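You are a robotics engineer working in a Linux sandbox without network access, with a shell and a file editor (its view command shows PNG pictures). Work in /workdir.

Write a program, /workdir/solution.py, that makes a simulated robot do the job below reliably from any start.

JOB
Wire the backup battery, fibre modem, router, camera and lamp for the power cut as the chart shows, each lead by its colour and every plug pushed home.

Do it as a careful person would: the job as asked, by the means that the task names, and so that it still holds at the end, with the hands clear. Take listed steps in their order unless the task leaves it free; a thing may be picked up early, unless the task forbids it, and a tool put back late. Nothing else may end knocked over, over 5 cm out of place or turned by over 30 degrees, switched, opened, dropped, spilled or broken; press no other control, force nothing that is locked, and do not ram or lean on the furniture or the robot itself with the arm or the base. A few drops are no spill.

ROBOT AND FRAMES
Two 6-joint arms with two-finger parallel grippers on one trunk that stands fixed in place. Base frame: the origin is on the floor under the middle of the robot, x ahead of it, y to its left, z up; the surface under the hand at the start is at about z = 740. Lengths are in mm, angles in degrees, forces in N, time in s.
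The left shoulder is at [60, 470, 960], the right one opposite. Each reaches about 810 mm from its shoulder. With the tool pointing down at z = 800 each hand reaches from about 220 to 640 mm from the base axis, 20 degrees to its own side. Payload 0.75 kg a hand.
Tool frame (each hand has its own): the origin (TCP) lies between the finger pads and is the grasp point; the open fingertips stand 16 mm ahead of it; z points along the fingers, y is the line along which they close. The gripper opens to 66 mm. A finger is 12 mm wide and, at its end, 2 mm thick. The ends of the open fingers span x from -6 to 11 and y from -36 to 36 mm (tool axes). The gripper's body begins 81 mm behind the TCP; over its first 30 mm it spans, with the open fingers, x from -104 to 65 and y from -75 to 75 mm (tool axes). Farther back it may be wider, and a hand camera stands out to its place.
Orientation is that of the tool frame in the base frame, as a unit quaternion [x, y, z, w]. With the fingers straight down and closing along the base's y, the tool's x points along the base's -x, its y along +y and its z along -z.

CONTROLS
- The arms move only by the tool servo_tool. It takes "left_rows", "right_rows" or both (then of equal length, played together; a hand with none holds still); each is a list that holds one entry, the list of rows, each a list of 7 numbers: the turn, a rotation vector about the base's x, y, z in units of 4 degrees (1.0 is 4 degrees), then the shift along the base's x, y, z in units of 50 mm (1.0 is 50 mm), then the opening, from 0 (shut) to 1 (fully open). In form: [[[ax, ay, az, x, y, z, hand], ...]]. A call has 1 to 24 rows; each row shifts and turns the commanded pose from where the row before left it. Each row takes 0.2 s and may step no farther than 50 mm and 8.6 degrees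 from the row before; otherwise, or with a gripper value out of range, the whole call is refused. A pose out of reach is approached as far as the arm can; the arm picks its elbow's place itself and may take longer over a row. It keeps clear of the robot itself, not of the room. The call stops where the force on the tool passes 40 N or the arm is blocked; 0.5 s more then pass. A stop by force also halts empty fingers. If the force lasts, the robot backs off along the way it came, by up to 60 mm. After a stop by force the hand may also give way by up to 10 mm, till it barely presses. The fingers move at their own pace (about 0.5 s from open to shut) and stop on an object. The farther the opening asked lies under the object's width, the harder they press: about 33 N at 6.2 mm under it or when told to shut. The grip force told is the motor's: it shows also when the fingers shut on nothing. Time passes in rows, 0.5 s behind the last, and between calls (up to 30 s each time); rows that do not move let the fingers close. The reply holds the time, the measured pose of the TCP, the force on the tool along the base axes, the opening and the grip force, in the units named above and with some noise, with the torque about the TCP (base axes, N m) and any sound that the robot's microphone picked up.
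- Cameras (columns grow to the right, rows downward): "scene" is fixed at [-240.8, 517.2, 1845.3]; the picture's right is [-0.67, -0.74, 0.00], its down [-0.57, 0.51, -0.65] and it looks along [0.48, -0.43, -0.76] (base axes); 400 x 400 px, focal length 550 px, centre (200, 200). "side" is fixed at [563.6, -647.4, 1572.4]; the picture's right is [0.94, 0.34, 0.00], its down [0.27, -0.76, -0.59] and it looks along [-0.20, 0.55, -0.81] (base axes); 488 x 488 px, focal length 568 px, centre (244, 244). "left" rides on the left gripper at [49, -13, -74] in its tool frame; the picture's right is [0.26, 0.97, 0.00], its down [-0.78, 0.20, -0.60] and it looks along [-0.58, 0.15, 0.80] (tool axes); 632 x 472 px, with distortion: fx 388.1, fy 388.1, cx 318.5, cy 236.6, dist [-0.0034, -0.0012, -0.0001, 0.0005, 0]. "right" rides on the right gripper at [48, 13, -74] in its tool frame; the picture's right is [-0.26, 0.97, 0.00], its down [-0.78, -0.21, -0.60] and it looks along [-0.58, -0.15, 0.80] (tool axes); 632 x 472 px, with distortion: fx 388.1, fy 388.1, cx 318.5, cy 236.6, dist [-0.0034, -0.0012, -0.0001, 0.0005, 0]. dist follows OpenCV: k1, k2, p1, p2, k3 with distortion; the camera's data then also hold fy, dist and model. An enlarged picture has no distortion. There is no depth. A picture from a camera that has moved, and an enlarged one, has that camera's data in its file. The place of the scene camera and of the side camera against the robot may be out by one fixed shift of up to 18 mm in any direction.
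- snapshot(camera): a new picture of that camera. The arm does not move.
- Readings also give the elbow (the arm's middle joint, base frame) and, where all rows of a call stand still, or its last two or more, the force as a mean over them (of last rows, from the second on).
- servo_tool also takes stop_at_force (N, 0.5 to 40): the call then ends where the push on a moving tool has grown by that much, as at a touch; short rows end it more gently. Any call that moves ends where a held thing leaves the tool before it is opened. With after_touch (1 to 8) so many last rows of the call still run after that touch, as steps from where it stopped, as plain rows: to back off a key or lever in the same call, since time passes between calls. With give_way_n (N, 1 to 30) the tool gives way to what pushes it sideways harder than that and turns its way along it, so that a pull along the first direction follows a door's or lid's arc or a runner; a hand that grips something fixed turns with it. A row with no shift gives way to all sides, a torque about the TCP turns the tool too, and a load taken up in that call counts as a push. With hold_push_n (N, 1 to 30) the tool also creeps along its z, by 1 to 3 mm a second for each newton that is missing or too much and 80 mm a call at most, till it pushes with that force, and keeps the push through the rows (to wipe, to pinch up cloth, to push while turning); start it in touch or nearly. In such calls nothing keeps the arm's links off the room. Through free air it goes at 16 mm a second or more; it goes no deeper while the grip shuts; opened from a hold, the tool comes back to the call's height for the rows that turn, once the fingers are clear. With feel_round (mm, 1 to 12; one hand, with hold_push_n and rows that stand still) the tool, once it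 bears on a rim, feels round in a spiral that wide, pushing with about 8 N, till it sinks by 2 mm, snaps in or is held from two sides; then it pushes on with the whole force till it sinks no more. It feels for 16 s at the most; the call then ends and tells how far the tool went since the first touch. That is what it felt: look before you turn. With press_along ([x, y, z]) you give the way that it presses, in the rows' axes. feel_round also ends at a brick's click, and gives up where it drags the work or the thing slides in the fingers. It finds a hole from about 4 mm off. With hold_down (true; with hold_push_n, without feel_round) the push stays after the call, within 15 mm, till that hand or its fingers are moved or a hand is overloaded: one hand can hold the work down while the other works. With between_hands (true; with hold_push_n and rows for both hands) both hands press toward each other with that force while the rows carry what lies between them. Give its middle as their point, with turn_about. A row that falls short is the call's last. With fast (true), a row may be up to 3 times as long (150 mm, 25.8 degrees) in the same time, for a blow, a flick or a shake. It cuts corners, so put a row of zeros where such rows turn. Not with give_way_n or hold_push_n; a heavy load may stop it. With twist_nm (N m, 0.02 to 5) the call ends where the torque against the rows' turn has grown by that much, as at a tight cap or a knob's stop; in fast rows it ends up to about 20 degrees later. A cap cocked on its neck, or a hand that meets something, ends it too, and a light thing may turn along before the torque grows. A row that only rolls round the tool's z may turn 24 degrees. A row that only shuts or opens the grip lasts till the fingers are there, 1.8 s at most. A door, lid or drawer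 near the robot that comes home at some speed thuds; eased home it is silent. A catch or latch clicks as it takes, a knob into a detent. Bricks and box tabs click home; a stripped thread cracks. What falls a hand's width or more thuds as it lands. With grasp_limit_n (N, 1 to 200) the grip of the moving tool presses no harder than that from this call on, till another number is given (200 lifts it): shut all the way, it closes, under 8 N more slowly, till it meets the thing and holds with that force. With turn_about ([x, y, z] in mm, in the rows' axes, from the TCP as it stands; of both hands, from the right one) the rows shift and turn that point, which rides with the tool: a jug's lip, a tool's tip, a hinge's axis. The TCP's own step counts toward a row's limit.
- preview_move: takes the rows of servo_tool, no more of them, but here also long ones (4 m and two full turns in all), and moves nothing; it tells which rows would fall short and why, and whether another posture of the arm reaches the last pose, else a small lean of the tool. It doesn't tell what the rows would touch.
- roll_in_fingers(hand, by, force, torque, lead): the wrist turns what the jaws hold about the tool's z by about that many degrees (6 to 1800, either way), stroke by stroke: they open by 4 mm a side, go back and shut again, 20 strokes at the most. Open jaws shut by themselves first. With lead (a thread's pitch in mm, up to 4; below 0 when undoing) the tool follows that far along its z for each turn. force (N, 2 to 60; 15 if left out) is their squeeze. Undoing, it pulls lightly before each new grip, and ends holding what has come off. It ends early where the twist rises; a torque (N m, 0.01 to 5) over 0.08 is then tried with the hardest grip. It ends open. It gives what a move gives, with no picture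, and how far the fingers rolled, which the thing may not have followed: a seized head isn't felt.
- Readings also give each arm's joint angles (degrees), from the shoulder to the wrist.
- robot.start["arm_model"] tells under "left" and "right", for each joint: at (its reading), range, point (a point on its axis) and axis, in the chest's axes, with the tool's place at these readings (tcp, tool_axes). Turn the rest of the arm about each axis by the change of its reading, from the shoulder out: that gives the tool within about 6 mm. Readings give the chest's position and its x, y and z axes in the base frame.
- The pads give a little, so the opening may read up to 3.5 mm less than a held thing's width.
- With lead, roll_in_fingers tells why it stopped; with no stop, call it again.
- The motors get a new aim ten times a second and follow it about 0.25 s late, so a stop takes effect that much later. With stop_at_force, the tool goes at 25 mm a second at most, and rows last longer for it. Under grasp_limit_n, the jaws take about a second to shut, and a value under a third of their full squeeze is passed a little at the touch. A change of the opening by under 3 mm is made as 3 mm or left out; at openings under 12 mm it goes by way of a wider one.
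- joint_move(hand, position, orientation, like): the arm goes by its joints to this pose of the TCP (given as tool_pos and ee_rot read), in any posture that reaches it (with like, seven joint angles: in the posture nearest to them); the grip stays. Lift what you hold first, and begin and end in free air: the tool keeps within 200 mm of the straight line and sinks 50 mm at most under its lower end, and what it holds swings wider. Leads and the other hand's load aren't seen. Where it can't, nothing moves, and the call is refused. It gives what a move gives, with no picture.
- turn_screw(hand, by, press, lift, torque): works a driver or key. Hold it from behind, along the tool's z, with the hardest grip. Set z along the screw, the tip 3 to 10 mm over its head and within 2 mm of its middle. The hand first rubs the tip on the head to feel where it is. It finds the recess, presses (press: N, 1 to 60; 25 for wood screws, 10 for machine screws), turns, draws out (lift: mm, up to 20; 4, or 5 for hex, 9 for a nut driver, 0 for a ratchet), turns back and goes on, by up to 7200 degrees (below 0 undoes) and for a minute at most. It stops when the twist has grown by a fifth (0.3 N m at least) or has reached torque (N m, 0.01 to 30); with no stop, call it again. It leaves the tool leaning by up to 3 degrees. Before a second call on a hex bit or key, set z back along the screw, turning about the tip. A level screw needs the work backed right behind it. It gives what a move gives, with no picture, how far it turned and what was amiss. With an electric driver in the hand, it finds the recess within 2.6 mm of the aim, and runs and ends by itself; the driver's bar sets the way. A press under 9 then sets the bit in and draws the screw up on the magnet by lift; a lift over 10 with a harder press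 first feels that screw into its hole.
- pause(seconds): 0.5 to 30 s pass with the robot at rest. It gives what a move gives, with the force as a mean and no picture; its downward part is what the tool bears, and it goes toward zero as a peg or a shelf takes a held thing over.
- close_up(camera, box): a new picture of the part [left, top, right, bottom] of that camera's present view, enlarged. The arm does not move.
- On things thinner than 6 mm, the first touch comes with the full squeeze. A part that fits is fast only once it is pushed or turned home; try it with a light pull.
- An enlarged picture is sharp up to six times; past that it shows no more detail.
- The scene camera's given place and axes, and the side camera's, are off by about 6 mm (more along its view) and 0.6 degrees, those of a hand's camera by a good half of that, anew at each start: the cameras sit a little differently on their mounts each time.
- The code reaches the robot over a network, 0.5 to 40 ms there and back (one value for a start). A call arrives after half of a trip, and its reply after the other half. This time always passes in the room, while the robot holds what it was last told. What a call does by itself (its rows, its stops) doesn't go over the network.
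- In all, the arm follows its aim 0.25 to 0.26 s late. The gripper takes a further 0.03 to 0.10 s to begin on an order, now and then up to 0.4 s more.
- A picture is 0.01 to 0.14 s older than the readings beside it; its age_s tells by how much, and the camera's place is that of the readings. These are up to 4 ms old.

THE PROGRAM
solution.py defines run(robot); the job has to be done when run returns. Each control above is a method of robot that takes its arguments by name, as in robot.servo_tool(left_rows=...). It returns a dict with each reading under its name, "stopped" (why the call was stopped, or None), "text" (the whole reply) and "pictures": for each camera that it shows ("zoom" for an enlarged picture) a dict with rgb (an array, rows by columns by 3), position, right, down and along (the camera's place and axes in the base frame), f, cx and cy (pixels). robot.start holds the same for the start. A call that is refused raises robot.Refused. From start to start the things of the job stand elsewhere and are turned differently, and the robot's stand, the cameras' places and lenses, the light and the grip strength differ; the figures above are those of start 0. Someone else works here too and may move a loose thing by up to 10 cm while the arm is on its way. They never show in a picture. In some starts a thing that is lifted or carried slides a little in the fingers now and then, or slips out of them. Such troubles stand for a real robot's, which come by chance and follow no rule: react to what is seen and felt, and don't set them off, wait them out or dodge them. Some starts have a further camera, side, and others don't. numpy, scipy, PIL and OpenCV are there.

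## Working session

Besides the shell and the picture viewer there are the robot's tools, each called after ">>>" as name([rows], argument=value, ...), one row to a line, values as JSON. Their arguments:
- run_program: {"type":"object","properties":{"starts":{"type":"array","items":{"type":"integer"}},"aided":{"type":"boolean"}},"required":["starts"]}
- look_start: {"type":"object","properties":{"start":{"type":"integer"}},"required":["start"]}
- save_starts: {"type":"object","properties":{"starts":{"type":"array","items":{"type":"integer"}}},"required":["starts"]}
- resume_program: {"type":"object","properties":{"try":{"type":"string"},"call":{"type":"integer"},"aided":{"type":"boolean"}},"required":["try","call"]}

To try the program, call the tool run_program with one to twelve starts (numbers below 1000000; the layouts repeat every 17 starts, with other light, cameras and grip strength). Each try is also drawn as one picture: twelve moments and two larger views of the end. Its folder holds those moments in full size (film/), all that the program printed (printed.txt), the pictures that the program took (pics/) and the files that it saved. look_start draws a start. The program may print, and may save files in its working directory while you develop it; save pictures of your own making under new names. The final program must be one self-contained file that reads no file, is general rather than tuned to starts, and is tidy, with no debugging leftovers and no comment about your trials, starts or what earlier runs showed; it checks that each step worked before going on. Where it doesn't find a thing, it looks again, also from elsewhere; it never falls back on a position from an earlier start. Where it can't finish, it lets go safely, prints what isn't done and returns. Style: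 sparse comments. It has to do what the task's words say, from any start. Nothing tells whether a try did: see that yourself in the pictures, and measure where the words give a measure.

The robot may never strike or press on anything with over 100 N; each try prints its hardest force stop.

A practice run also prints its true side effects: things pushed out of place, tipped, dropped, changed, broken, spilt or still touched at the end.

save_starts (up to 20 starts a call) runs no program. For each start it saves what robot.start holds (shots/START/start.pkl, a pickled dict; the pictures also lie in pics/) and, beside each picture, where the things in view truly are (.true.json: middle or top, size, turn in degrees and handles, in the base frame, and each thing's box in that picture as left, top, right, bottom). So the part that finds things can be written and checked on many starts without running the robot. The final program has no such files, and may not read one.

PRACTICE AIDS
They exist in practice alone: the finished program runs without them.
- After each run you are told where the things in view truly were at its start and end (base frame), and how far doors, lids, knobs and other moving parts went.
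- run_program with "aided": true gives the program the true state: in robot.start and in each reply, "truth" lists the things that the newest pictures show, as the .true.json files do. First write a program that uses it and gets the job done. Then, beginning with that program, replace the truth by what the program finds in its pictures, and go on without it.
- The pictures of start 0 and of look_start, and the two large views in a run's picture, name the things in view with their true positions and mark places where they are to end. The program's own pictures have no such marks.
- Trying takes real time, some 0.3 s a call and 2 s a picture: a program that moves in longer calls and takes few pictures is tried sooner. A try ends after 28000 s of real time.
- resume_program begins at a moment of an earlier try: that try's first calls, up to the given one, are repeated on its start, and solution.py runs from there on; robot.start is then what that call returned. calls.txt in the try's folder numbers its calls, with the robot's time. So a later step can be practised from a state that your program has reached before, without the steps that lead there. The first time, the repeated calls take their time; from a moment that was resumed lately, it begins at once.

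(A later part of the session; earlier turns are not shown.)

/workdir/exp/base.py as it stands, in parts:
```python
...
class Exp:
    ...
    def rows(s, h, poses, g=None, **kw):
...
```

>>> run_program(starts=[126,127,128,129,130,131,132,133,134,135,136,137])

```text
start 126: the program ran to its end; ended at 2029 s after 1359 calls; force stops 0; side effects: none; picture: runs/075_start126/film.png
truly, at the start (base frame, mm): yellow lead middle [419.0, 41.0, 743.0]; yellow plug middle [415.0, 225.0, 746.0], turned 1.0 degrees; yellow plug middle [422.0, -144.0, 746.0], turned -179.0 degrees; white lead middle [334.0, -65.0, 745.0]; white plug middle [383.0, 131.0, 745.0], turned -16.0 degrees; white plug middle [285.0, -258.0, 744.0], turned 167.0 degrees; black lead middle [347.0, 25.0, 745.0]; black plug middle [333.0, 227.0, 746.0], turned 4.0 degrees; black plug middle [361.0, -178.0, 746.0], turned -176.0 degrees; green lead middle [335.0, -205.0, 743.0]; green plug middle [312.0, 16.0, 745.0], turned -6.0 degrees; green plug middle [327.0, -423.0, 744.0], turned 165.0 degrees; red lead middle [377.0, -74.0, 743.0]; red plug middle [322.0, 167.0, 746.0], turned 8.0 degrees; red plug middle [427.0, -318.0, 746.0], turned -167.0 degrees; blue lead middle [266.0, -74.0, 743.0]
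truly, at the end (base frame, mm): yellow lead middle [386.0, 228.0, 761.0]; yellow plug middle [479.0, 298.0, 780.0], turned -90.0 degrees; yellow plug middle [479.0, 161.0, 780.0], turned -89.0 degrees; white lead middle [378.0, -191.0, 763.0]; white plug middle [477.0, -109.0, 780.0], turned -88.0 degrees; white plug middle [477.0, -282.0, 779.0], turned -93.0 degrees; black lead middle [378.0, 31.0, 763.0]; black plug middle [477.0, -62.0, 780.0], turned 89.0 degrees; black plug middle [478.0, 115.0, 780.0], turned 91.0 degrees; green lead middle [372.0, -265.0, 759.0]; green plug middle [477.0, -154.0, 780.0], turned -90.0 degrees; green plug middle [477.0, -378.0, 780.0], turned -91.0 degrees; red lead middle [365.0, 113.0, 757.0]; red plug middle [478.0, -16.0, 780.0], turned -90.0 degrees; red plug middle [478.0, 252.0, 780.0], turned -90.0 degrees; blue lead middle [359.0, -83.0, 760.0]
the fingers did not shut on the sides of the green plug
the left arm was held up: out of reach
no loose plug can be taken
the left arm was held up: out of reach
the left arm was held up: out of reach

start 127: the program ran to its end; ended at 1602 s after 1067 calls; force stops 0; side effects: none; picture: runs/075_start127/film.png
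truly, at the start (base frame, mm): yellow lead middle [427.0, 127.0, 743.0]; yellow plug middle [428.0, 312.0, 746.0], turned -1.0 degrees; yellow plug middle [424.0, -58.0, 746.0], turned 179.0 degrees; white lead middle [403.0, -219.0, 744.0]; white plug middle [394.0, -17.0, 745.0], turned 1.0 degrees; white plug middle [415.0, -419.0, 744.0], turned -176.0 degrees; black lead middle [367.0, -3.0, 744.0]; black plug middle [324.0, 195.0, 746.0], turned 6.0 degrees; black plug middle [418.0, -199.0, 746.0], turned -169.0 degrees; green lead middle [295.0, -200.0, 743.0]; green plug middle [317.0, 25.0, 745.0], turned -6.0 degrees; green plug middle [273.0, -424.0, 744.0], turned 174.0 degrees; red lead middle [337.0, -40.0, 743.0]; red plug middle [380.0, 204.0, 746.0], turned -8.0 degrees; red plug middle [304.0, -286.0, 746.0], turned 170.0 degrees; blue lead middle [262.0, 33.0, 743.0]
truly, at the end (base frame, mm): yellow lead middle [386.0, 228.0, 760.0]; yellow plug middle [479.0, 298.0, 780.0], turned -90.0 degrees; yellow plug middle [479.0, 161.0, 780.0], turned -89.0 degrees; white lead middle [380.0, -195.0, 760.0]; white plug middle [477.0, -108.0, 780.0], turned -91.0 degrees; white plug middle [476.0, -283.0, 780.0], turned -91.0 degrees; black lead middle [378.0, 23.0, 761.0]; black plug middle [478.0, -62.0, 780.0], turned -90.0 degrees; black plug middle [478.0, 115.0, 780.0], turned -90.0 degrees; green lead middle [372.0, -265.0, 759.0]; green plug middle [477.0, -154.0, 780.0], turned -90.0 degrees; green plug middle [477.0, -378.0, 780.0], turned -91.0 degrees; red lead middle [365.0, 119.0, 758.0]; red plug middle [477.0, -16.0, 781.0], turned -91.0 degrees; red plug middle [478.0, 252.0, 780.0], turned -89.0 degrees; blue lead middle [359.0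, -82.0, 759.0]

start 128: the program ran to its end; ended at 1634 s after 1077 calls; force stops 1, the hardest at 40 N; side effects: none; picture: runs/075_start128/film.png
truly, at the start (base frame, mm): yellow lead middle [480.0, 76.0, 744.0]; yellow plug middle [443.0, 257.0, 746.0], turned 8.0 degrees; yellow plug middle [518.0, -105.0, 746.0], turned -169.0 degrees; white lead middle [424.0, -137.0, 743.0]; white plug middle [422.0, 65.0, 745.0], turned 0.0 degrees; white plug middle [424.0, -336.0, 744.0], turned -180.0 degrees; black lead middle [490.0, 30.0, 743.0]; black plug middle [503.0, 231.0, 746.0], turned 1.0 degrees; black plug middle [468.0, -171.0, 746.0], turned -175.0 degrees; green lead middle [357.0, -31.0, 743.0]; green plug middle [357.0, 195.0, 745.0], turned -2.0 degrees; green plug middle [364.0, -255.0, 744.0], turned -179.0 degrees; red lead middle [356.0, 118.0, 743.0]; red plug middle [299.0, 359.0, 746.0], turned 11.0 degrees; red plug middle [406.0, -125.0, 746.0], turned -174.0 degrees; blue lead middle [309.0, -120.0, 743.0]
truly, at the end (base frame, mm): yellow lead middle [436.0, 274.0, 761.0]; yellow plug middle [529.0, 348.0, 780.0], turned -91.0 degrees; yellow plug middle [528.0, 211.0, 780.0], turned -89.0 degrees; white lead middle [430.0, -145.0, 761.0]; white plug middle [526.0, -58.0, 781.0], turned -90.0 degrees; white plug middle [527.0, -233.0, 780.0], turned -91.0 degrees; black lead middle [428.0, 75.0, 761.0]; black plug middle [527.0, -12.0, 780.0], turned -90.0 degrees; black plug middle [527.0, 165.0, 780.0], turned -90.0 degrees; green lead middle [423.0, -216.0, 759.0]; green plug middle [527.0, -104.0, 780.0], turned -90.0 degrees; green plug middle [527.0, -328.0, 780.0], turned -90.0 degrees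; red lead middle [415.0, 169.0, 758.0]; red plug middle [528.0, 34.0, 780.0], turned -90.0 degrees; red plug middle [527.0, 302.0, 780.0], turned -90.0 degrees; blue lead middle [410.0, -36.0, 759.0]

start 129: the program ran to its end; ended at 1596 s after 1112 calls; force stops 0; side effects: none; picture: runs/075_start129/film.png
truly, at the start (base frame, mm): yellow lead middle [472.0, 30.0, 743.0]; yellow plug middle [459.0, 215.0, 746.0], turned 4.0 degrees; yellow plug middle [482.0, -154.0, 746.0], turned -176.0 degrees; white lead middle [501.0, -273.0, 743.0]; white plug middle [507.0, -71.0, 745.0], turned -2.0 degrees; white plug middle [493.0, -473.0, 744.0], turned 178.0 degrees; black lead middle [426.0, -143.0, 743.0]; black plug middle [429.0, 61.0, 746.0], turned -2.0 degrees; black plug middle [420.0, -346.0, 746.0], turned 179.0 degrees; green lead middle [401.0, -245.0, 743.0]; green plug middle [390.0, -19.0, 745.0], turned 0.0 degrees; green plug middle [423.0, -469.0, 744.0], turned -172.0 degrees; red lead middle [366.0, -53.0, 743.0]; red plug middle [403.0, 193.0, 746.0], turned -9.0 degrees; red plug middle [326.0, -298.0, 746.0], turned 171.0 degrees; blue lead middle [330.0, -96.0, 743.0]
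truly, at the end (base frame, mm): yellow lead middle [436.0, 129.0, 762.0]; yellow plug middle [529.0, 198.0, 780.0], turned -91.0 degrees; yellow plug middle [529.0, 61.0, 780.0], turned -89.0 degrees; white lead middle [436.0, -275.0, 759.0]; white plug middle [526.0, -208.0, 780.0], turned -89.0 degrees; white plug middle [527.0, -382.0, 780.0], turned -93.0 degrees; black lead middle [427.0, -76.0, 764.0]; black plug middle [527.0, 15.0, 780.0], turned -89.0 degrees; black plug middle [527.0, -162.0, 780.0], turned 90.0 degrees; green lead middle [422.0, -364.0, 758.0]; green plug middle [527.0, -254.0, 780.0], turned -90.0 degrees; green plug middle [527.0, -478.0, 779.0], turned -91.0 degrees; red lead middle [414.0, 15.0, 757.0]; red plug middle [528.0, -116.0, 780.0], turned -90.0 degrees; red plug middle [527.0, 152.0, 779.0], turned -91.0 degrees; blue lead middle [409.0, -184.0, 760.0]

start 130: the program ran to its end; ended at 2036 s after 1291 calls; force stops 2, the hardest at 40 N; side effects: none; picture: runs/075_start130/film.png
truly, at the start (base frame, mm): yellow lead middle [390.0, -30.0, 744.0]; yellow plug middle [392.0, 154.0, 746.0], turned -5.0 degrees; yellow plug middle [425.0, -210.0, 747.0], turned -160.0 degrees; white lead middle [403.0, -324.0, 743.0]; white plug middle [407.0, -122.0, 745.0], turned 1.0 degrees; white plug middle [396.0, -523.0, 744.0], turned 179.0 degrees; black lead middle [309.0, -91.0, 746.0]; black plug middle [345.0, 105.0, 746.0], turned -19.0 degrees; black plug middle [329.0, -291.0, 746.0], turned -168.0 degrees; green lead middle [305.0, -269.0, 743.0]; green plug middle [349.0, -47.0, 745.0], turned -14.0 degrees; green plug middle [267.0, -490.0, 744.0], turned 173.0 degrees; red lead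 middle [306.0, -36.0, 743.0]; red plug middle [261.0, 209.0, 746.0], turned 11.0 degrees; red plug middle [362.0, -278.0, 746.0], turned -169.0 degrees; blue lead middle [293.0, -126.0, 744.0]
truly, at the end (base frame, mm): yellow lead middle [336.0, 126.0, 761.0]; yellow plug middle [429.0, 61.0, 780.0], turned -90.0 degrees; yellow plug middle [429.0, 198.0, 780.0], turned -90.0 degrees; white lead middle [330.0, -296.0, 760.0]; white plug middle [426.0, -208.0, 780.0], turned -90.0 degrees; white plug middle [427.0, -383.0, 780.0], turned -90.0 degrees; black lead middle [327.0, -73.0, 761.0]; black plug middle [426.0, -162.0, 780.0], turned -90.0 degrees; black plug middle [427.0, 15.0, 780.0], turned -91.0 degrees; green lead middle [322.0, -365.0, 759.0]; green plug middle [427.0, -254.0, 780.0], turned -90.0 degrees; green plug middle [427.0, -478.0, 780.0], turned -90.0 degrees; red lead middle [362.0, -26.0, 762.0]; red plug middle [428.0, 152.0, 780.0], turned 90.0 degrees; red plug middle [428.0, -116.0, 780.0], turned -91.0 degrees; blue lead middle [309.0, -182.0, 758.0]

start 131: the program ran to its end; ended at 1770 s after 1170 calls; force stops 0; side effects: none; picture: runs/075_start131/film.png
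truly, at the start (base frame, mm): yellow lead middle [490.0, 189.0, 743.0]; yellow plug middle [474.0, 373.0, 746.0], turned 5.0 degrees; yellow plug middle [504.0, 4.0, 746.0], turned -175.0 degrees; white lead middle [473.0, -22.0, 743.0]; white plug middle [445.0, 178.0, 745.0], turned 9.0 degrees; white plug middle [498.0, -220.0, 744.0], turned -172.0 degrees; black lead middle [439.0, 67.0, 747.0]; black plug middle [495.0, 262.0, 746.0], turned -15.0 degrees; black plug middle [382.0, -127.0, 746.0], turned 169.0 degrees; green lead middle [461.0, -105.0, 743.0]; green plug middle [443.0, 120.0, 745.0], turned 10.0 degrees; green plug middle [471.0, -329.0, 744.0], turned -176.0 degrees; red lead middle [436.0, 95.0, 745.0]; red plug middle [382.0, 337.0, 746.0], turned 11.0 degrees; red plug middle [475.0, -149.0, 746.0], turned 176.0 degrees; blue lead middle [302.0, -75.0, 743.0]
truly, at the end (base frame, mm): yellow lead middle [435.0, 278.0, 761.0]; yellow plug middle [529.0, 211.0, 780.0], turned -89.0 degrees; yellow plug middle [529.0, 348.0, 780.0], turned -90.0 degrees; white lead middle [430.0, -145.0, 760.0]; white plug middle [527.0, -58.0, 781.0], turned -90.0 degrees; white plug middle [526.0, -233.0, 779.0], turned -90.0 degrees; black lead middle [428.0, 83.0, 762.0]; black plug middle [528.0, -12.0, 780.0], turned 89.0 degrees; black plug middle [528.0, 165.0, 780.0], turned 92.0 degrees; green lead middle [421.0, -215.0, 758.0]; green plug middle [527.0, -104.0, 780.0], turned -90.0 degrees; green plug middle [526.0, -327.0, 779.0], turned -92.0 degrees; red lead middle [414.0, 166.0, 758.0]; red plug middle [526.0, 34.0, 780.0], turned -90.0 degrees; red plug middle [527.0, 302.0, 780.0], turned -89.0 degrees; blue lead middle [409.0,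 -36.0, 759.0]

start 132: the program ran to its end; ended at 2074 s after 1333 calls; force stops 0; side effects: none; picture: runs/075_start132/film.png
truly, at the start (base frame, mm): yellow lead middle [444.0, -15.0, 743.0]; yellow plug middle [452.0, 169.0, 746.0], turned -5.0 degrees; yellow plug middle [456.0, -199.0, 746.0], turned -171.0 degrees; white lead middle [441.0, -231.0, 743.0]; white plug middle [467.0, -31.0, 745.0], turned -10.0 degrees; white plug middle [423.0, -430.0, 744.0], turned 177.0 degrees; black lead middle [396.0, -130.0, 743.0]; black plug middle [340.0, 65.0, 746.0], turned 16.0 degrees; black plug middle [449.0, -327.0, 746.0], turned -165.0 degrees; green lead middle [330.0, -331.0, 743.0]; green plug middle [338.0, -105.0, 745.0], turned -2.0 degrees; green plug middle [321.0, -555.0, 744.0], turned -178.0 degrees; red lead middle [264.0, -85.0, 743.0]; red plug middle [291.0, -332.0, 746.0], turned -174.0 degrees; blue lead middle [295.0, -199.0, 743.0]; blue plug middle [253.0, 67.0, 746.0], turned 8.0 degrees
truly, at the end (base frame, mm): yellow lead middle [385.0, 129.0, 761.0]; yellow plug middle [479.0, 61.0, 780.0], turned -90.0 degrees; yellow plug middle [478.0, 198.0, 780.0], turned -90.0 degrees; white lead middle [380.0, -295.0, 759.0]; white plug middle [476.0, -208.0, 780.0], turned -91.0 degrees; white plug middle [477.0, -383.0, 779.0], turned -91.0 degrees; black lead middle [380.0, -83.0, 760.0]; black plug middle [478.0, 15.0, 780.0], turned -91.0 degrees; black plug middle [477.0, -162.0, 780.0], turned -90.0 degrees; green lead middle [373.0, -368.0, 759.0]; green plug middle [477.0, -254.0, 780.0], turned -90.0 degrees; green plug middle [477.0, -478.0, 780.0], turned -90.0 degrees; red lead middle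 [365.0, 16.0, 759.0]; red plug middle [478.0, 152.0, 780.0], turned -90.0 degrees; red plug middle [477.0, -116.0, 780.0], turned -90.0 degrees; blue lead middle [359.0, -182.0, 758.0]
the right arm was held up: out of reach
the fingers did not shut on the sides of the blue plug
the right arm was held up: out of reach
no loose plug can be taken

start 133: the program ran to its end; ended at 1740 s after 1119 calls; force stops 0; side effects: none; picture: runs/075_start133/film.png
truly, at the start (base frame, mm): yellow lead middle [433.0, 83.0, 743.0]; yellow plug middle [439.0, 268.0, 746.0], turned -2.0 degrees; yellow plug middle [424.0, -102.0, 746.0], turned 178.0 degrees; white lead middle [422.0, -236.0, 743.0]; white plug middle [385.0, -37.0, 745.0], turned 14.0 degrees; white plug middle [453.0, -433.0, 744.0], turned -171.0 degrees; black lead middle [321.0, 35.0, 744.0]; black plug middle [336.0, 238.0, 746.0], turned -4.0 degrees; black plug middle [305.0, -167.0, 746.0], turned 177.0 degrees; green lead middle [396.0, -48.0, 743.0]; green plug middle [450.0, 172.0, 745.0], turned -13.0 degrees; green plug middle [337.0, -264.0, 744.0], turned 165.0 degrees; red lead middle [323.0, 80.0, 743.0]; red plug middle [303.0, 328.0, 746.0], turned 4.0 degrees; red plug middle [341.0, -168.0, 746.0], turned -176.0 degrees; blue lead middle [269.0, -196.0, 743.0]
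truly, at the end (base frame, mm): yellow lead middle [385.0, 225.0, 762.0]; yellow plug middle [478.0, 161.0, 780.0], turned -88.0 degrees; yellow plug middle [478.0, 298.0, 780.0], turned -90.0 degrees; white lead middle [380.0, -197.0, 759.0]; white plug middle [477.0, -108.0, 780.0], turned -91.0 degrees; white plug middle [477.0, -283.0, 779.0], turned -89.0 degrees; black lead middle [379.0, 29.0, 762.0]; black plug middle [477.0, 115.0, 780.0], turned -89.0 degrees; black plug middle [478.0, -62.0, 780.0], turned -90.0 degrees; green lead middle [372.0, -265.0, 758.0]; green plug middle [477.0, -154.0, 780.0], turned -90.0 degrees; green plug middle [476.0, -378.0, 779.0], turned -91.0 degrees; red lead middle [367.0, 106.0, 758.0]; red plug middle [477.0, 252.0, 780.0], turned 97.0 degrees; red plug middle [477.0, -16.0, 780.0], turned -91.0 degrees; blue lead middle [360.0, -86.0, 758.0]

start 134: the program ran to its end; ended at 1768 s after 1148 calls; force stops 0; side effects: none; picture: runs/075_start134/film.png
truly, at the start (base frame, mm): yellow lead middle [399.0, 75.0, 743.0]; yellow plug middle [377.0, 259.0, 746.0], turned 5.0 degrees; yellow plug middle [435.0, -106.0, 746.0], turned -164.0 degrees; white lead middle [445.0, -214.0, 743.0]; white plug middle [448.0, -12.0, 745.0], turned -1.0 degrees; white plug middle [440.0, -414.0, 744.0], turned 179.0 degrees; black lead middle [359.0, 9.0, 744.0]; black plug middle [338.0, 211.0, 746.0], turned 2.0 degrees; black plug middle [367.0, -193.0, 746.0], turned 175.0 degrees; green lead middle [345.0, -96.0, 744.0]; green plug middle [325.0, 129.0, 745.0], turned 5.0 degrees; green plug middle [367.0, -319.0, 744.0], turned -173.0 degrees; red lead middle [340.0, -85.0, 743.0];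 red plug middle [375.0, 159.0, 746.0], turned 0.0 degrees; red plug middle [300.0, -329.0, 746.0], turned -180.0 degrees; blue lead middle [237.0, -146.0, 743.0]
truly, at the end (base frame, mm): yellow lead middle [387.0, 178.0, 761.0]; yellow plug middle [479.0, 248.0, 780.0], turned -90.0 degrees; yellow plug middle [479.0, 111.0, 780.0], turned -89.0 degrees; white lead middle [380.0, -237.0, 765.0]; white plug middle [477.0, -158.0, 780.0], turned -91.0 degrees; white plug middle [477.0, -333.0, 780.0], turned -89.0 degrees; black lead middle [378.0, -20.0, 764.0]; black plug middle [478.0, -112.0, 780.0], turned -91.0 degrees; black plug middle [478.0, 65.0, 780.0], turned -90.0 degrees; green lead middle [372.0, -316.0, 759.0]; green plug middle [477.0, -204.0, 780.0], turned -90.0 degrees; green plug middle [477.0, -428.0, 780.0], turned -91.0 degrees; red lead middle [365.0, 64.0, 756.0]; red plug middle [478.0, -66.0, 780.0], turned -90.0 degrees; red plug middle [477.0, 202.0, 779.0], turned -90.0 degrees; blue lead middle [359.0, -138.0, 759.0]

start 135: the program ran to its end; ended at 1769 s after 1164 calls; force stops 0; side effects: none; picture: runs/075_start135/film.png
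truly, at the start (base frame, mm): yellow lead middle [495.0, 21.0, 743.0]; yellow plug middle [487.0, 206.0, 746.0], turned 1.0 degrees; yellow plug middle [503.0, -164.0, 746.0], turned -177.0 degrees; white lead middle [465.0, -277.0, 744.0]; white plug middle [518.0, -83.0, 746.0], turned -23.0 degrees; white plug middle [426.0, -473.0, 744.0], turned 170.0 degrees; black lead middle [478.0, -93.0, 745.0]; black plug middle [532.0, 102.0, 746.0], turned -9.0 degrees; black plug middle [417.0, -286.0, 746.0], turned 169.0 degrees; green lead middle [367.0, -266.0, 743.0]; green plug middle [379.0, -40.0, 745.0], turned -3.0 degrees; green plug middle [352.0, -490.0, 744.0], turned 177.0 degrees; red lead middle [460.0, -84.0, 743.0]; red plug middle [457.0, 164.0, 746.0], turned 0.0 degrees; red plug middle [465.0, -332.0, 746.0], turned -172.0 degrees; blue lead middle [346.0, -124.0, 743.0]
truly, at the end (base frame, mm): yellow lead middle [435.0, 179.0, 761.0]; yellow plug middle [529.0, 111.0, 780.0], turned -90.0 degrees; yellow plug middle [528.0, 248.0, 780.0], turned -90.0 degrees; white lead middle [431.0, -239.0, 758.0]; white plug middle [526.0, -158.0, 780.0], turned -90.0 degrees; white plug middle [526.0, -332.0, 779.0], turned -93.0 degrees; black lead middle [431.0, -22.0, 760.0]; black plug middle [527.0, 65.0, 780.0], turned -90.0 degrees; black plug middle [527.0, -112.0, 780.0], turned -90.0 degrees; green lead middle [423.0, -309.0, 758.0]; green plug middle [526.0, -204.0, 780.0], turned -89.0 degrees; green plug middle [526.0, -428.0, 780.0], turned -90.0 degrees; red lead middle [430.0, 36.0, 762.0]; red plug middle [527.0, -66.0, 780.0], turned -89.0 degrees; red plug middle [528.0, 202.0, 780.0], turned -90.0 degrees; blue lead middle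 [409.0, -133.0, 757.0]
the right arm was held up: out of reach

start 136: the program ran to its end; ended at 1521 s after 1036 calls; force stops 1, the hardest at 40 N; side effects: none; picture: runs/075_start136/film.png
truly, at the start (base frame, mm): yellow lead middle [422.0, 44.0, 743.0]; yellow plug middle [397.0, 228.0, 746.0], turned 7.0 degrees; yellow plug middle [463.0, -135.0, 746.0], turned -160.0 degrees; white lead middle [426.0, -112.0, 743.0]; white plug middle [401.0, 89.0, 745.0], turned 8.0 degrees; white plug middle [454.0, -309.0, 744.0], turned -171.0 degrees; black lead middle [361.0, -13.0, 743.0]; black plug middle [346.0, 189.0, 746.0], turned 4.0 degrees; black plug middle [372.0, -216.0, 746.0], turned -176.0 degrees; green lead middle [321.0, -222.0, 743.0]; green plug middle [322.0, 4.0, 745.0], turned 0.0 degrees; green plug middle [318.0, -447.0, 744.0], turned 180.0 degrees; red lead middle [286.0, 9.0, 743.0]; red plug middle [280.0, 257.0, 746.0], turned 1.0 degrees; red plug middle [269.0, -238.0, 746.0], turned 169.0 degrees; blue lead middle [299.0, -136.0, 743.0]
truly, at the end (base frame, mm): yellow lead middle [386.0, 226.0, 761.0]; yellow plug middle [479.0, 298.0, 780.0], turned -90.0 degrees; yellow plug middle [479.0, 161.0, 780.0], turned -89.0 degrees; white lead middle [381.0, -192.0, 759.0]; white plug middle [477.0, -108.0, 780.0], turned -91.0 degrees; white plug middle [477.0, -283.0, 779.0], turned -90.0 degrees; black lead middle [385.0, 5.0, 764.0]; black plug middle [478.0, -62.0, 780.0], turned -89.0 degrees; black plug middle [477.0, 115.0, 780.0], turned 90.0 degrees; green lead middle [373.0, -263.0, 758.0]; green plug middle [477.0, -154.0, 780.0], turned -90.0 degrees; green plug middle [477.0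, -378.0, 780.0], turned -91.0 degrees; red lead middle [364.0, 113.0, 759.0]; red plug middle [477.0, -16.0, 780.0], turned -91.0 degrees; red plug middle [477.0, 252.0, 780.0], turned -90.0 degrees; blue lead middle [359.0, -83.0, 757.0]

start 137: the program ran to its end; ended at 1604 s after 1050 calls; force stops 0; side effects: none; picture: runs/075_start137/film.png
truly, at the start (base frame, mm): yellow lead middle [426.0, 21.0, 743.0]; yellow plug middle [397.0, 203.0, 746.0], turned 9.0 degrees; yellow plug middle [454.0, -162.0, 746.0], turned -171.0 degrees; white lead middle [375.0, -182.0, 743.0]; white plug middle [379.0, 20.0, 745.0], turned -1.0 degrees; white plug middle [370.0, -382.0, 744.0], turned 179.0 degrees; black lead middle [333.0, -37.0, 743.0]; black plug middle [308.0, 165.0, 746.0], turned 7.0 degrees; black plug middle [355.0, -239.0, 746.0], turned -173.0 degrees; green lead middle [325.0, -175.0, 743.0]; green plug middle [341.0, 50.0, 745.0], turned -8.0 degrees; green plug middle [319.0, -399.0, 744.0], turned 179.0 degrees; red lead middle [381.0, 77.0, 743.0]; red plug middle [349.0, 323.0, 746.0], turned 7.0 degrees; red plug middle [411.0, -170.0, 746.0], turned -173.0 degrees; blue lead middle [288.0, 14.0, 743.0]
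truly, at the end (base frame, mm): yellow lead middle [386.0, 226.0, 761.0]; yellow plug middle [479.0, 298.0, 780.0], turned -90.0 degrees; yellow plug middle [479.0, 161.0, 780.0], turned -90.0 degrees; white lead middle [381.0, -198.0, 759.0]; white plug middle [477.0, -108.0, 780.0], turned -91.0 degrees; white plug middle [476.0, -283.0, 780.0], turned -89.0 degrees; black lead middle [379.0, 26.0, 761.0]; black plug middle [478.0, 115.0, 780.0], turned -90.0 degrees; black plug middle [478.0, -62.0, 780.0], turned -90.0 degrees; green lead middle [374.0, -257.0, 758.0]; green plug middle [477.0, -154.0, 780.0], turned -90.0 degrees; green plug middle [476.0, -377.0, 780.0], turned -91.0 degrees; red lead middle [388.0, 77.0, 767.0]; red plug middle [477.0, -17.0, 781.0], turned -88.0 degrees; red plug middle [478.0, 252.0, 780.0], turned 92.0 degrees; blue lead middle [360.0, -85.0, 758.0]
```

```bash
cd /workdir && for d in runs/075_*; do echo "== $d: $(ls $d/pics/*.png | wc -l) pics; printed: $(wc -l < $d/printed.txt)"; grep -c "not done" $d/printed.txt; done; ls runs/075_start126 runs/075_start126/film; ls runs/075_start126/pics | tail -30; tail -5 runs/075_start126/calls.txt | cut -c1-300; cat gp.py mp.py
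```

```text
== runs/075_start126: 300 pics; printed: 5
0
== runs/075_start127: 232 pics; printed: 0
0
== runs/075_start128: 225 pics; printed: 0
0
== runs/075_start129: 219 pics; printed: 0
0
== runs/075_start130: 265 pics; printed: 0
0
== runs/075_start131: 241 pics; printed: 0
0
== runs/075_start132: 279 pics; printed: 4
0
== runs/075_start133: 240 pics; printed: 0
0
== runs/075_start134: 245 pics; printed: 0
0
== runs/075_start135: 249 pics; printed: 1
0
== runs/075_start136: 223 pics; printed: 0
0
== runs/075_start137: 223 pics; printed: 0
0
runs/075_start126:
calls.txt
film
film.png
pics
printed.txt
solution.py

runs/075_start126/film:
00_0s.png
01_59s.png
02_126s.png
03_206s.png
04_325s.png
05_504s.png
06_692s.png
07_903s.png
08_1112s.png
09_1371s.png
10_1687s.png
11_2029s.png
918_left.json
918_left.png
920_left.json
920_left.png
924_zoom.json
924_zoom.png
927_zoom.json
927_zoom.png
941_zoom.json
941_zoom.png
963_zoom.json
963_zoom.png
965_right.json
965_right.png
967_right.json
967_right.png
969_right.json
969_right.png
971_right.json
971_right.png
974_left.json
974_left.png
976_left.json
976_left.png
978_left.json
978_left.png
981_zoom.json
981_zoom.png
984_zoom.json
984_zoom.png
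1355 2025.2 s servo_tool
1356 2025.2 s close_up
1357 2026.4 s servo_tool
1358 2026.4 s close_up
1359 2028.8 s servo_tool
import sys,pickle,cv2,numpy as np
# gp.py run cols scale calls...   montage of the pictures of these calls (or a range a-b)
run,cols,sc=sys.argv[1],int(sys.argv[2]),float(sys.argv[3])
L=pickle.load(open(f'runs/{run}/log.pkl','rb')); want=set()
for a in sys.argv[4:]:
    lo,hi=(a.split('-')*2)[:2]; want|=set(range(int(lo),int(hi)+1))
ims=[]
for n,name,kw,r in L['record']:
    if n in want and r.get('pictures'):
        for k,p in r['pictures'].items():
            im=cv2.imdecode(p['png'],1)[::-1,::-1,::-1]; im=(255*(im/255.)**.75).astype('u1')
            im=cv2.resize(im,(int(632*sc),int(472*sc)),interpolation=cv2.INTER_AREA); cv2.putText(im,f'{n} {kw["camera"]}',(4,14),0,.5,(0,255,255)); ims.append(im)
while len(ims)%cols: ims.append(ims[0]*0)
cv2.imwrite('v/a.png',np.vstack([np.hstack(ims[i:i+cols]) for i in range(0,len(ims),cols)]))
import sys,glob,cv2,numpy as np
# mp.py cols scale run:i,j,k ... maps by index (negative allowed) or by call (c123)
cols,sc=int(sys.argv[1]),float(sys.argv[2]); ims=[]
for a in sys.argv[3:]:
    run,idx=a.split(':'); fs=sorted(glob.glob(f'runs/{run}/map*.png'))
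    for i in idx.split(','):
        f=[f for f in fs if int(f[-8:-4])<=int(i[1:])][-1] if i[0]=='c' else fs[int(i)]
        im=cv2.resize(cv2.imread(f)[:250,40:-40],None,fx=sc,fy=sc,interpolation=cv2.INTER_AREA); cv2.putText(im,run.split('start')[1]+':'+f[-8:-4],(3,im.shape[0]-5),0,.45,(255,255,255)); ims.append(cv2.copyMakeBorder(im,0,2,0,2,0))
while len(ims)%cols: ims.append(ims[0]*0)
cv2.imwrite('v/a.png',np.vstack([np.hstack(ims[i:i+cols]) for i in range(0,len(ims),cols)]))
```

View /workdir/runs/075_start126/film.png

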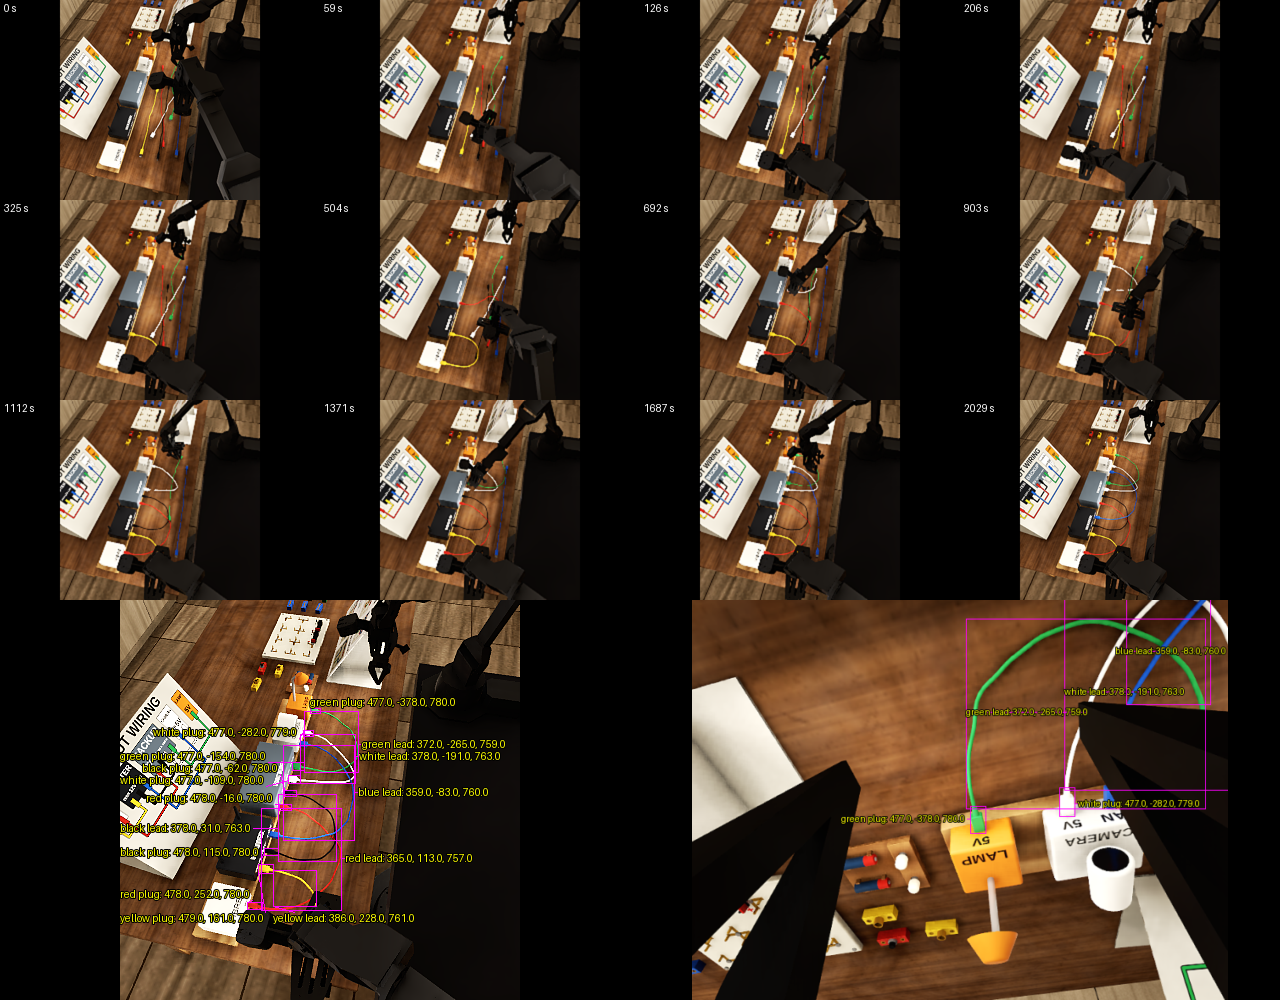

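```bash
cd /workdir && cat > fin.py <<'EOF'
import sys,glob,cv2,numpy as np,re,os
# fin.py run starts... : last close-ups of each try, one row each
run=sys.argv[1]; rows=[]; N=13
for s in sys.argv[2:]:
    d=f'runs/{run}_start{s}'
    fs=sorted(glob.glob(d+'/pics/*.png'),key=lambda f:int(os.path.basename(f).split('_')[0]))
    tail=[]
    for f in fs[::-1]:
        if 'zoom' not in f: break
        tail.append(f)
    tail=tail[::-1]
    print(s,len(tail),[int(os.path.basename(f).split('_')[0]) for f in tail][-16:])
    ims=[]
    for f in tail[-N:]:
        im=cv2.imread(f)[::-1,::-1]; im=(255*(im/255.)**.75).astype('u1'); h,w=im.shape[:2]
        im=cv2.resize(im[:, w//2-int(.3*h):w//2+int(.3*h)],(140,233),interpolation=cv2.INTER_AREA)
        cv2.putText(im,f'{s}:{os.path.basename(f).split("_")[0]}',(2,228),0,.45,(0,255,255)); ims.append(im)
    while len(ims)<N: ims.insert(0,ims[0]*0)
    rows.append(np.hstack(ims))
cv2.imwrite('v/a.png',np.vstack(rows))
EOF
python3 fin.py 075 126 127 128 129 130 131; cp v/a.png v/fin1.png; python3 fin.py 075 132 133 134 135 136 137; cp v/a.png v/fin2.png
```

```text
126 15 [1354, 1357, 1371, 1401, 1403, 1405, 1407, 1409, 1411, 1413, 1416, 1418, 1420, 1422, 1424]
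127 15 [1063, 1066, 1080, 1103, 1105, 1107, 1109, 1111, 1113, 1115, 1119, 1121, 1123, 1126, 1128]
128 15 [1077, 1080, 1094, 1115, 1118, 1120, 1122, 1124, 1126, 1129, 1131, 1133, 1135, 1137, 1139]
129 15 [1112, 1115, 1129, 1150, 1152, 1154, 1156, 1158, 1160, 1162, 1164, 1166, 1169, 1172, 1174]
130 15 [1291, 1294, 1311, 1335, 1337, 1339, 1341, 1343, 1345, 1347, 1349, 1351, 1354, 1356, 1358]
131 24 [1147, 1149, 1152, 1188, 1209, 1211, 1213, 1215, 1217, 1219, 1222, 1224, 1226, 1228, 1230, 1232]
132 15 [1320, 1323, 1337, 1374, 1376, 1378, 1380, 1385, 1387, 1389, 1391, 1393, 1395, 1397, 1399]
133 15 [1119, 1122, 1136, 1157, 1160, 1162, 1164, 1166, 1168, 1172, 1174, 1176, 1178, 1180, 1182]
134 26 [1165, 1167, 1169, 1171, 1188, 1190, 1192, 1194, 1196, 1198, 1200, 1203, 1205, 1207, 1209, 1211]
135 15 [1165, 1168, 1182, 1205, 1207, 1209, 1211, 1213, 1215, 1217, 1221, 1223, 1225, 1227, 1229]
136 15 [1031, 1034, 1048, 1074, 1076, 1078, 1080, 1082, 1084, 1087, 1089, 1091, 1093, 1095, 1097]
137 15 [1049, 1052, 1067, 1088, 1090, 1092, 1094, 1096, 1098, 1101, 1103, 1105, 1107, 1109, 1111]
```

View /workdir/v/fin1.png

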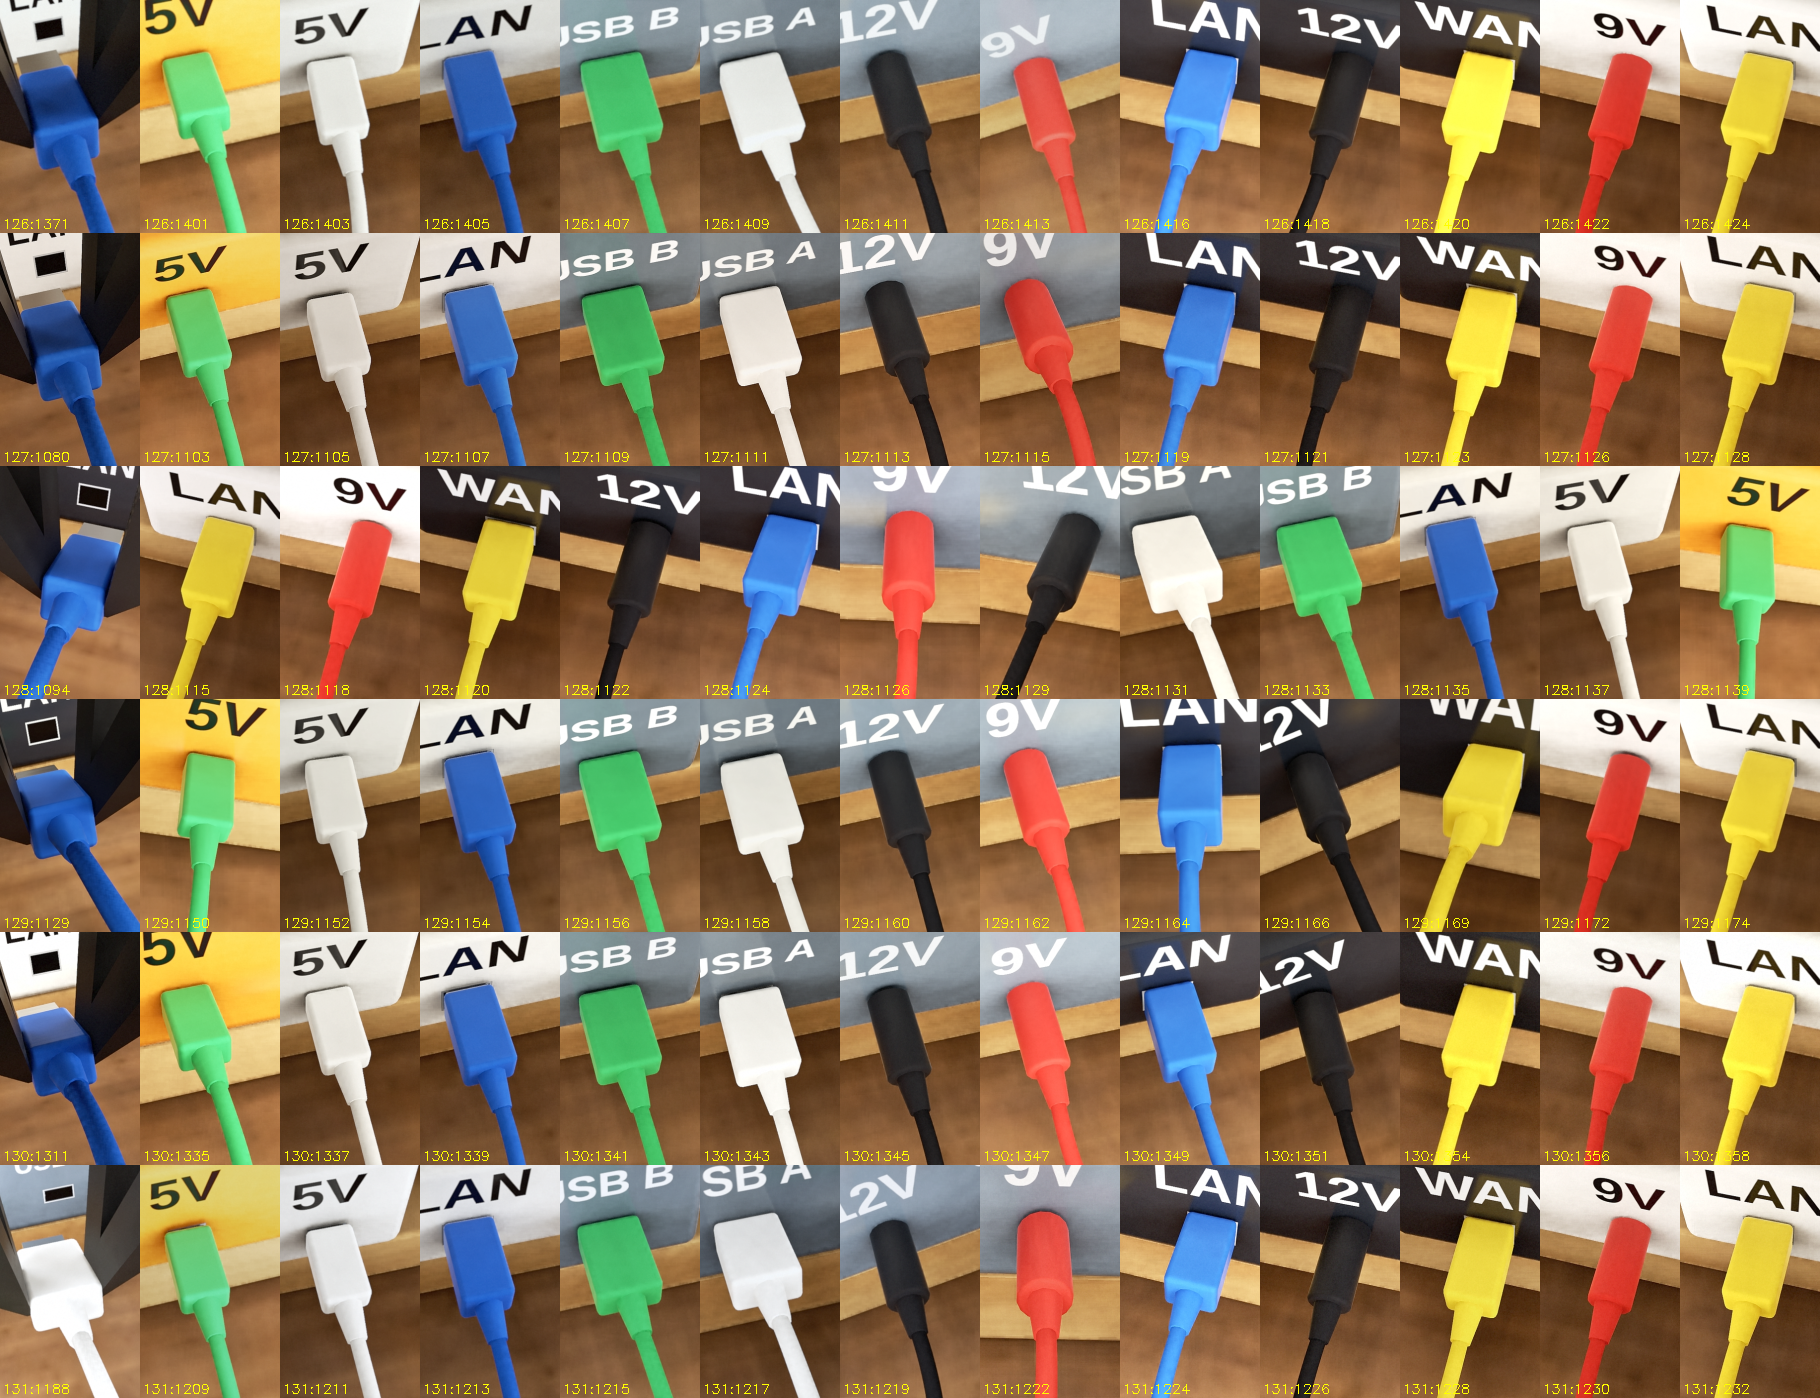

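View /workdir/v/fin2.png

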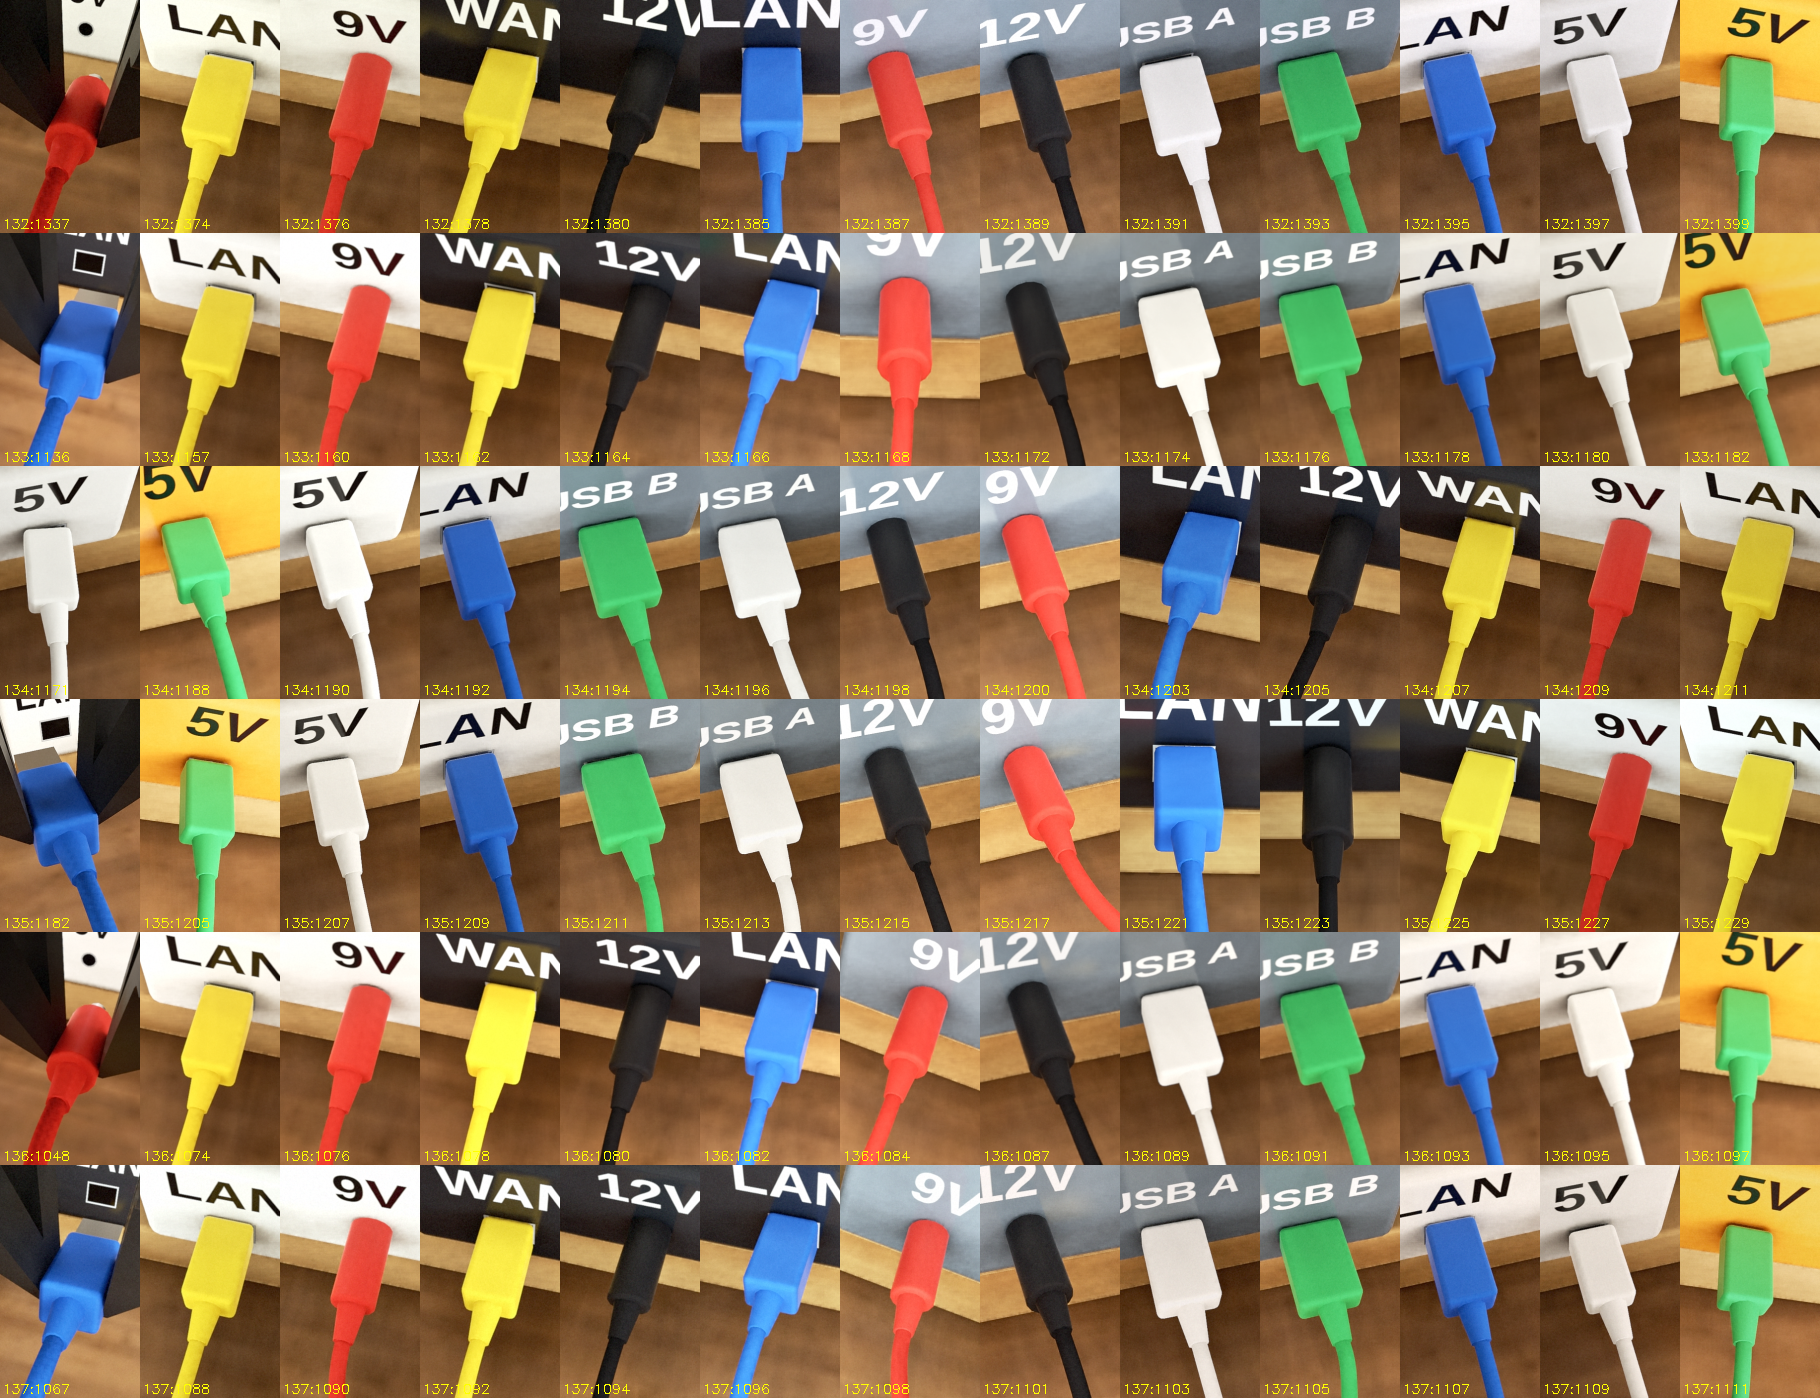

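```bash
cd /workdir && for s in 126 127 128 129 130 131 132 133 134 135 136 137; do echo "== $s"; awk '{ $1="";$2="";$3=""; print }' runs/075_start$s/calls.txt | cut -c1-120 | sort | uniq -c | sort -rn | head -8; grep -n "joint_move" runs/075_start$s/calls.txt | head; done; cat runs/075_start126/pics/1424_zoom.json
```

```text
== 126
   1054    servo_tool
    198    snapshot
     98    close_up
      6    pause
      3    joint_move
1063:1063 1612.3 s joint_move
1107:1107 1673.1 s joint_move
1136:1136 1716.5 s joint_move
== 127
    835    servo_tool
    156    snapshot
     72    close_up
      4    pause
== 128
    850    servo_tool
    149    snapshot
     72    close_up
      5    pause
      1    joint_move
368:368 611.8 s joint_move
== 129
    895    servo_tool
    143    snapshot
     72    close_up
      2    pause
== 130
   1023    servo_tool
    180    snapshot
     81    close_up
      6    pause
      1    joint_move
889:889 1400.9 s joint_move
== 131
    927    servo_tool
    157    snapshot
     80    close_up
      6    pause
== 132
   1050    servo_tool
    192    snapshot
     83    close_up
      6    pause
      2    joint_move
798:798 1311.3 s joint_move
952:952 1538.0 s joint_move
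== 133
    877    servo_tool
    163    snapshot
     73    close_up
      6    pause
== 134
    901    servo_tool
    156    snapshot
     85    close_up
      6    pause
== 135
    912    servo_tool
    170    snapshot
     75    close_up
      6    pause
      1    joint_move
971:971 1506.5 s joint_move
== 136
    812    servo_tool
    149    snapshot
     70    close_up
      4    pause
      1    joint_move
952:952 1416.3 s joint_move
== 137
    826    servo_tool
    149    snapshot
     70    close_up
      5    pause
{"position": [408.0, 272.6, 923.2], "right": [-0.2601, 0.9634, 0.0642], "down": [0.8638, 0.2024, 0.4615], "along": [0.4316, 0.1755, -0.8848], "f": 1118.8, "cx": 296.0, "cy": 270.2, "age_s": 0.024}
```

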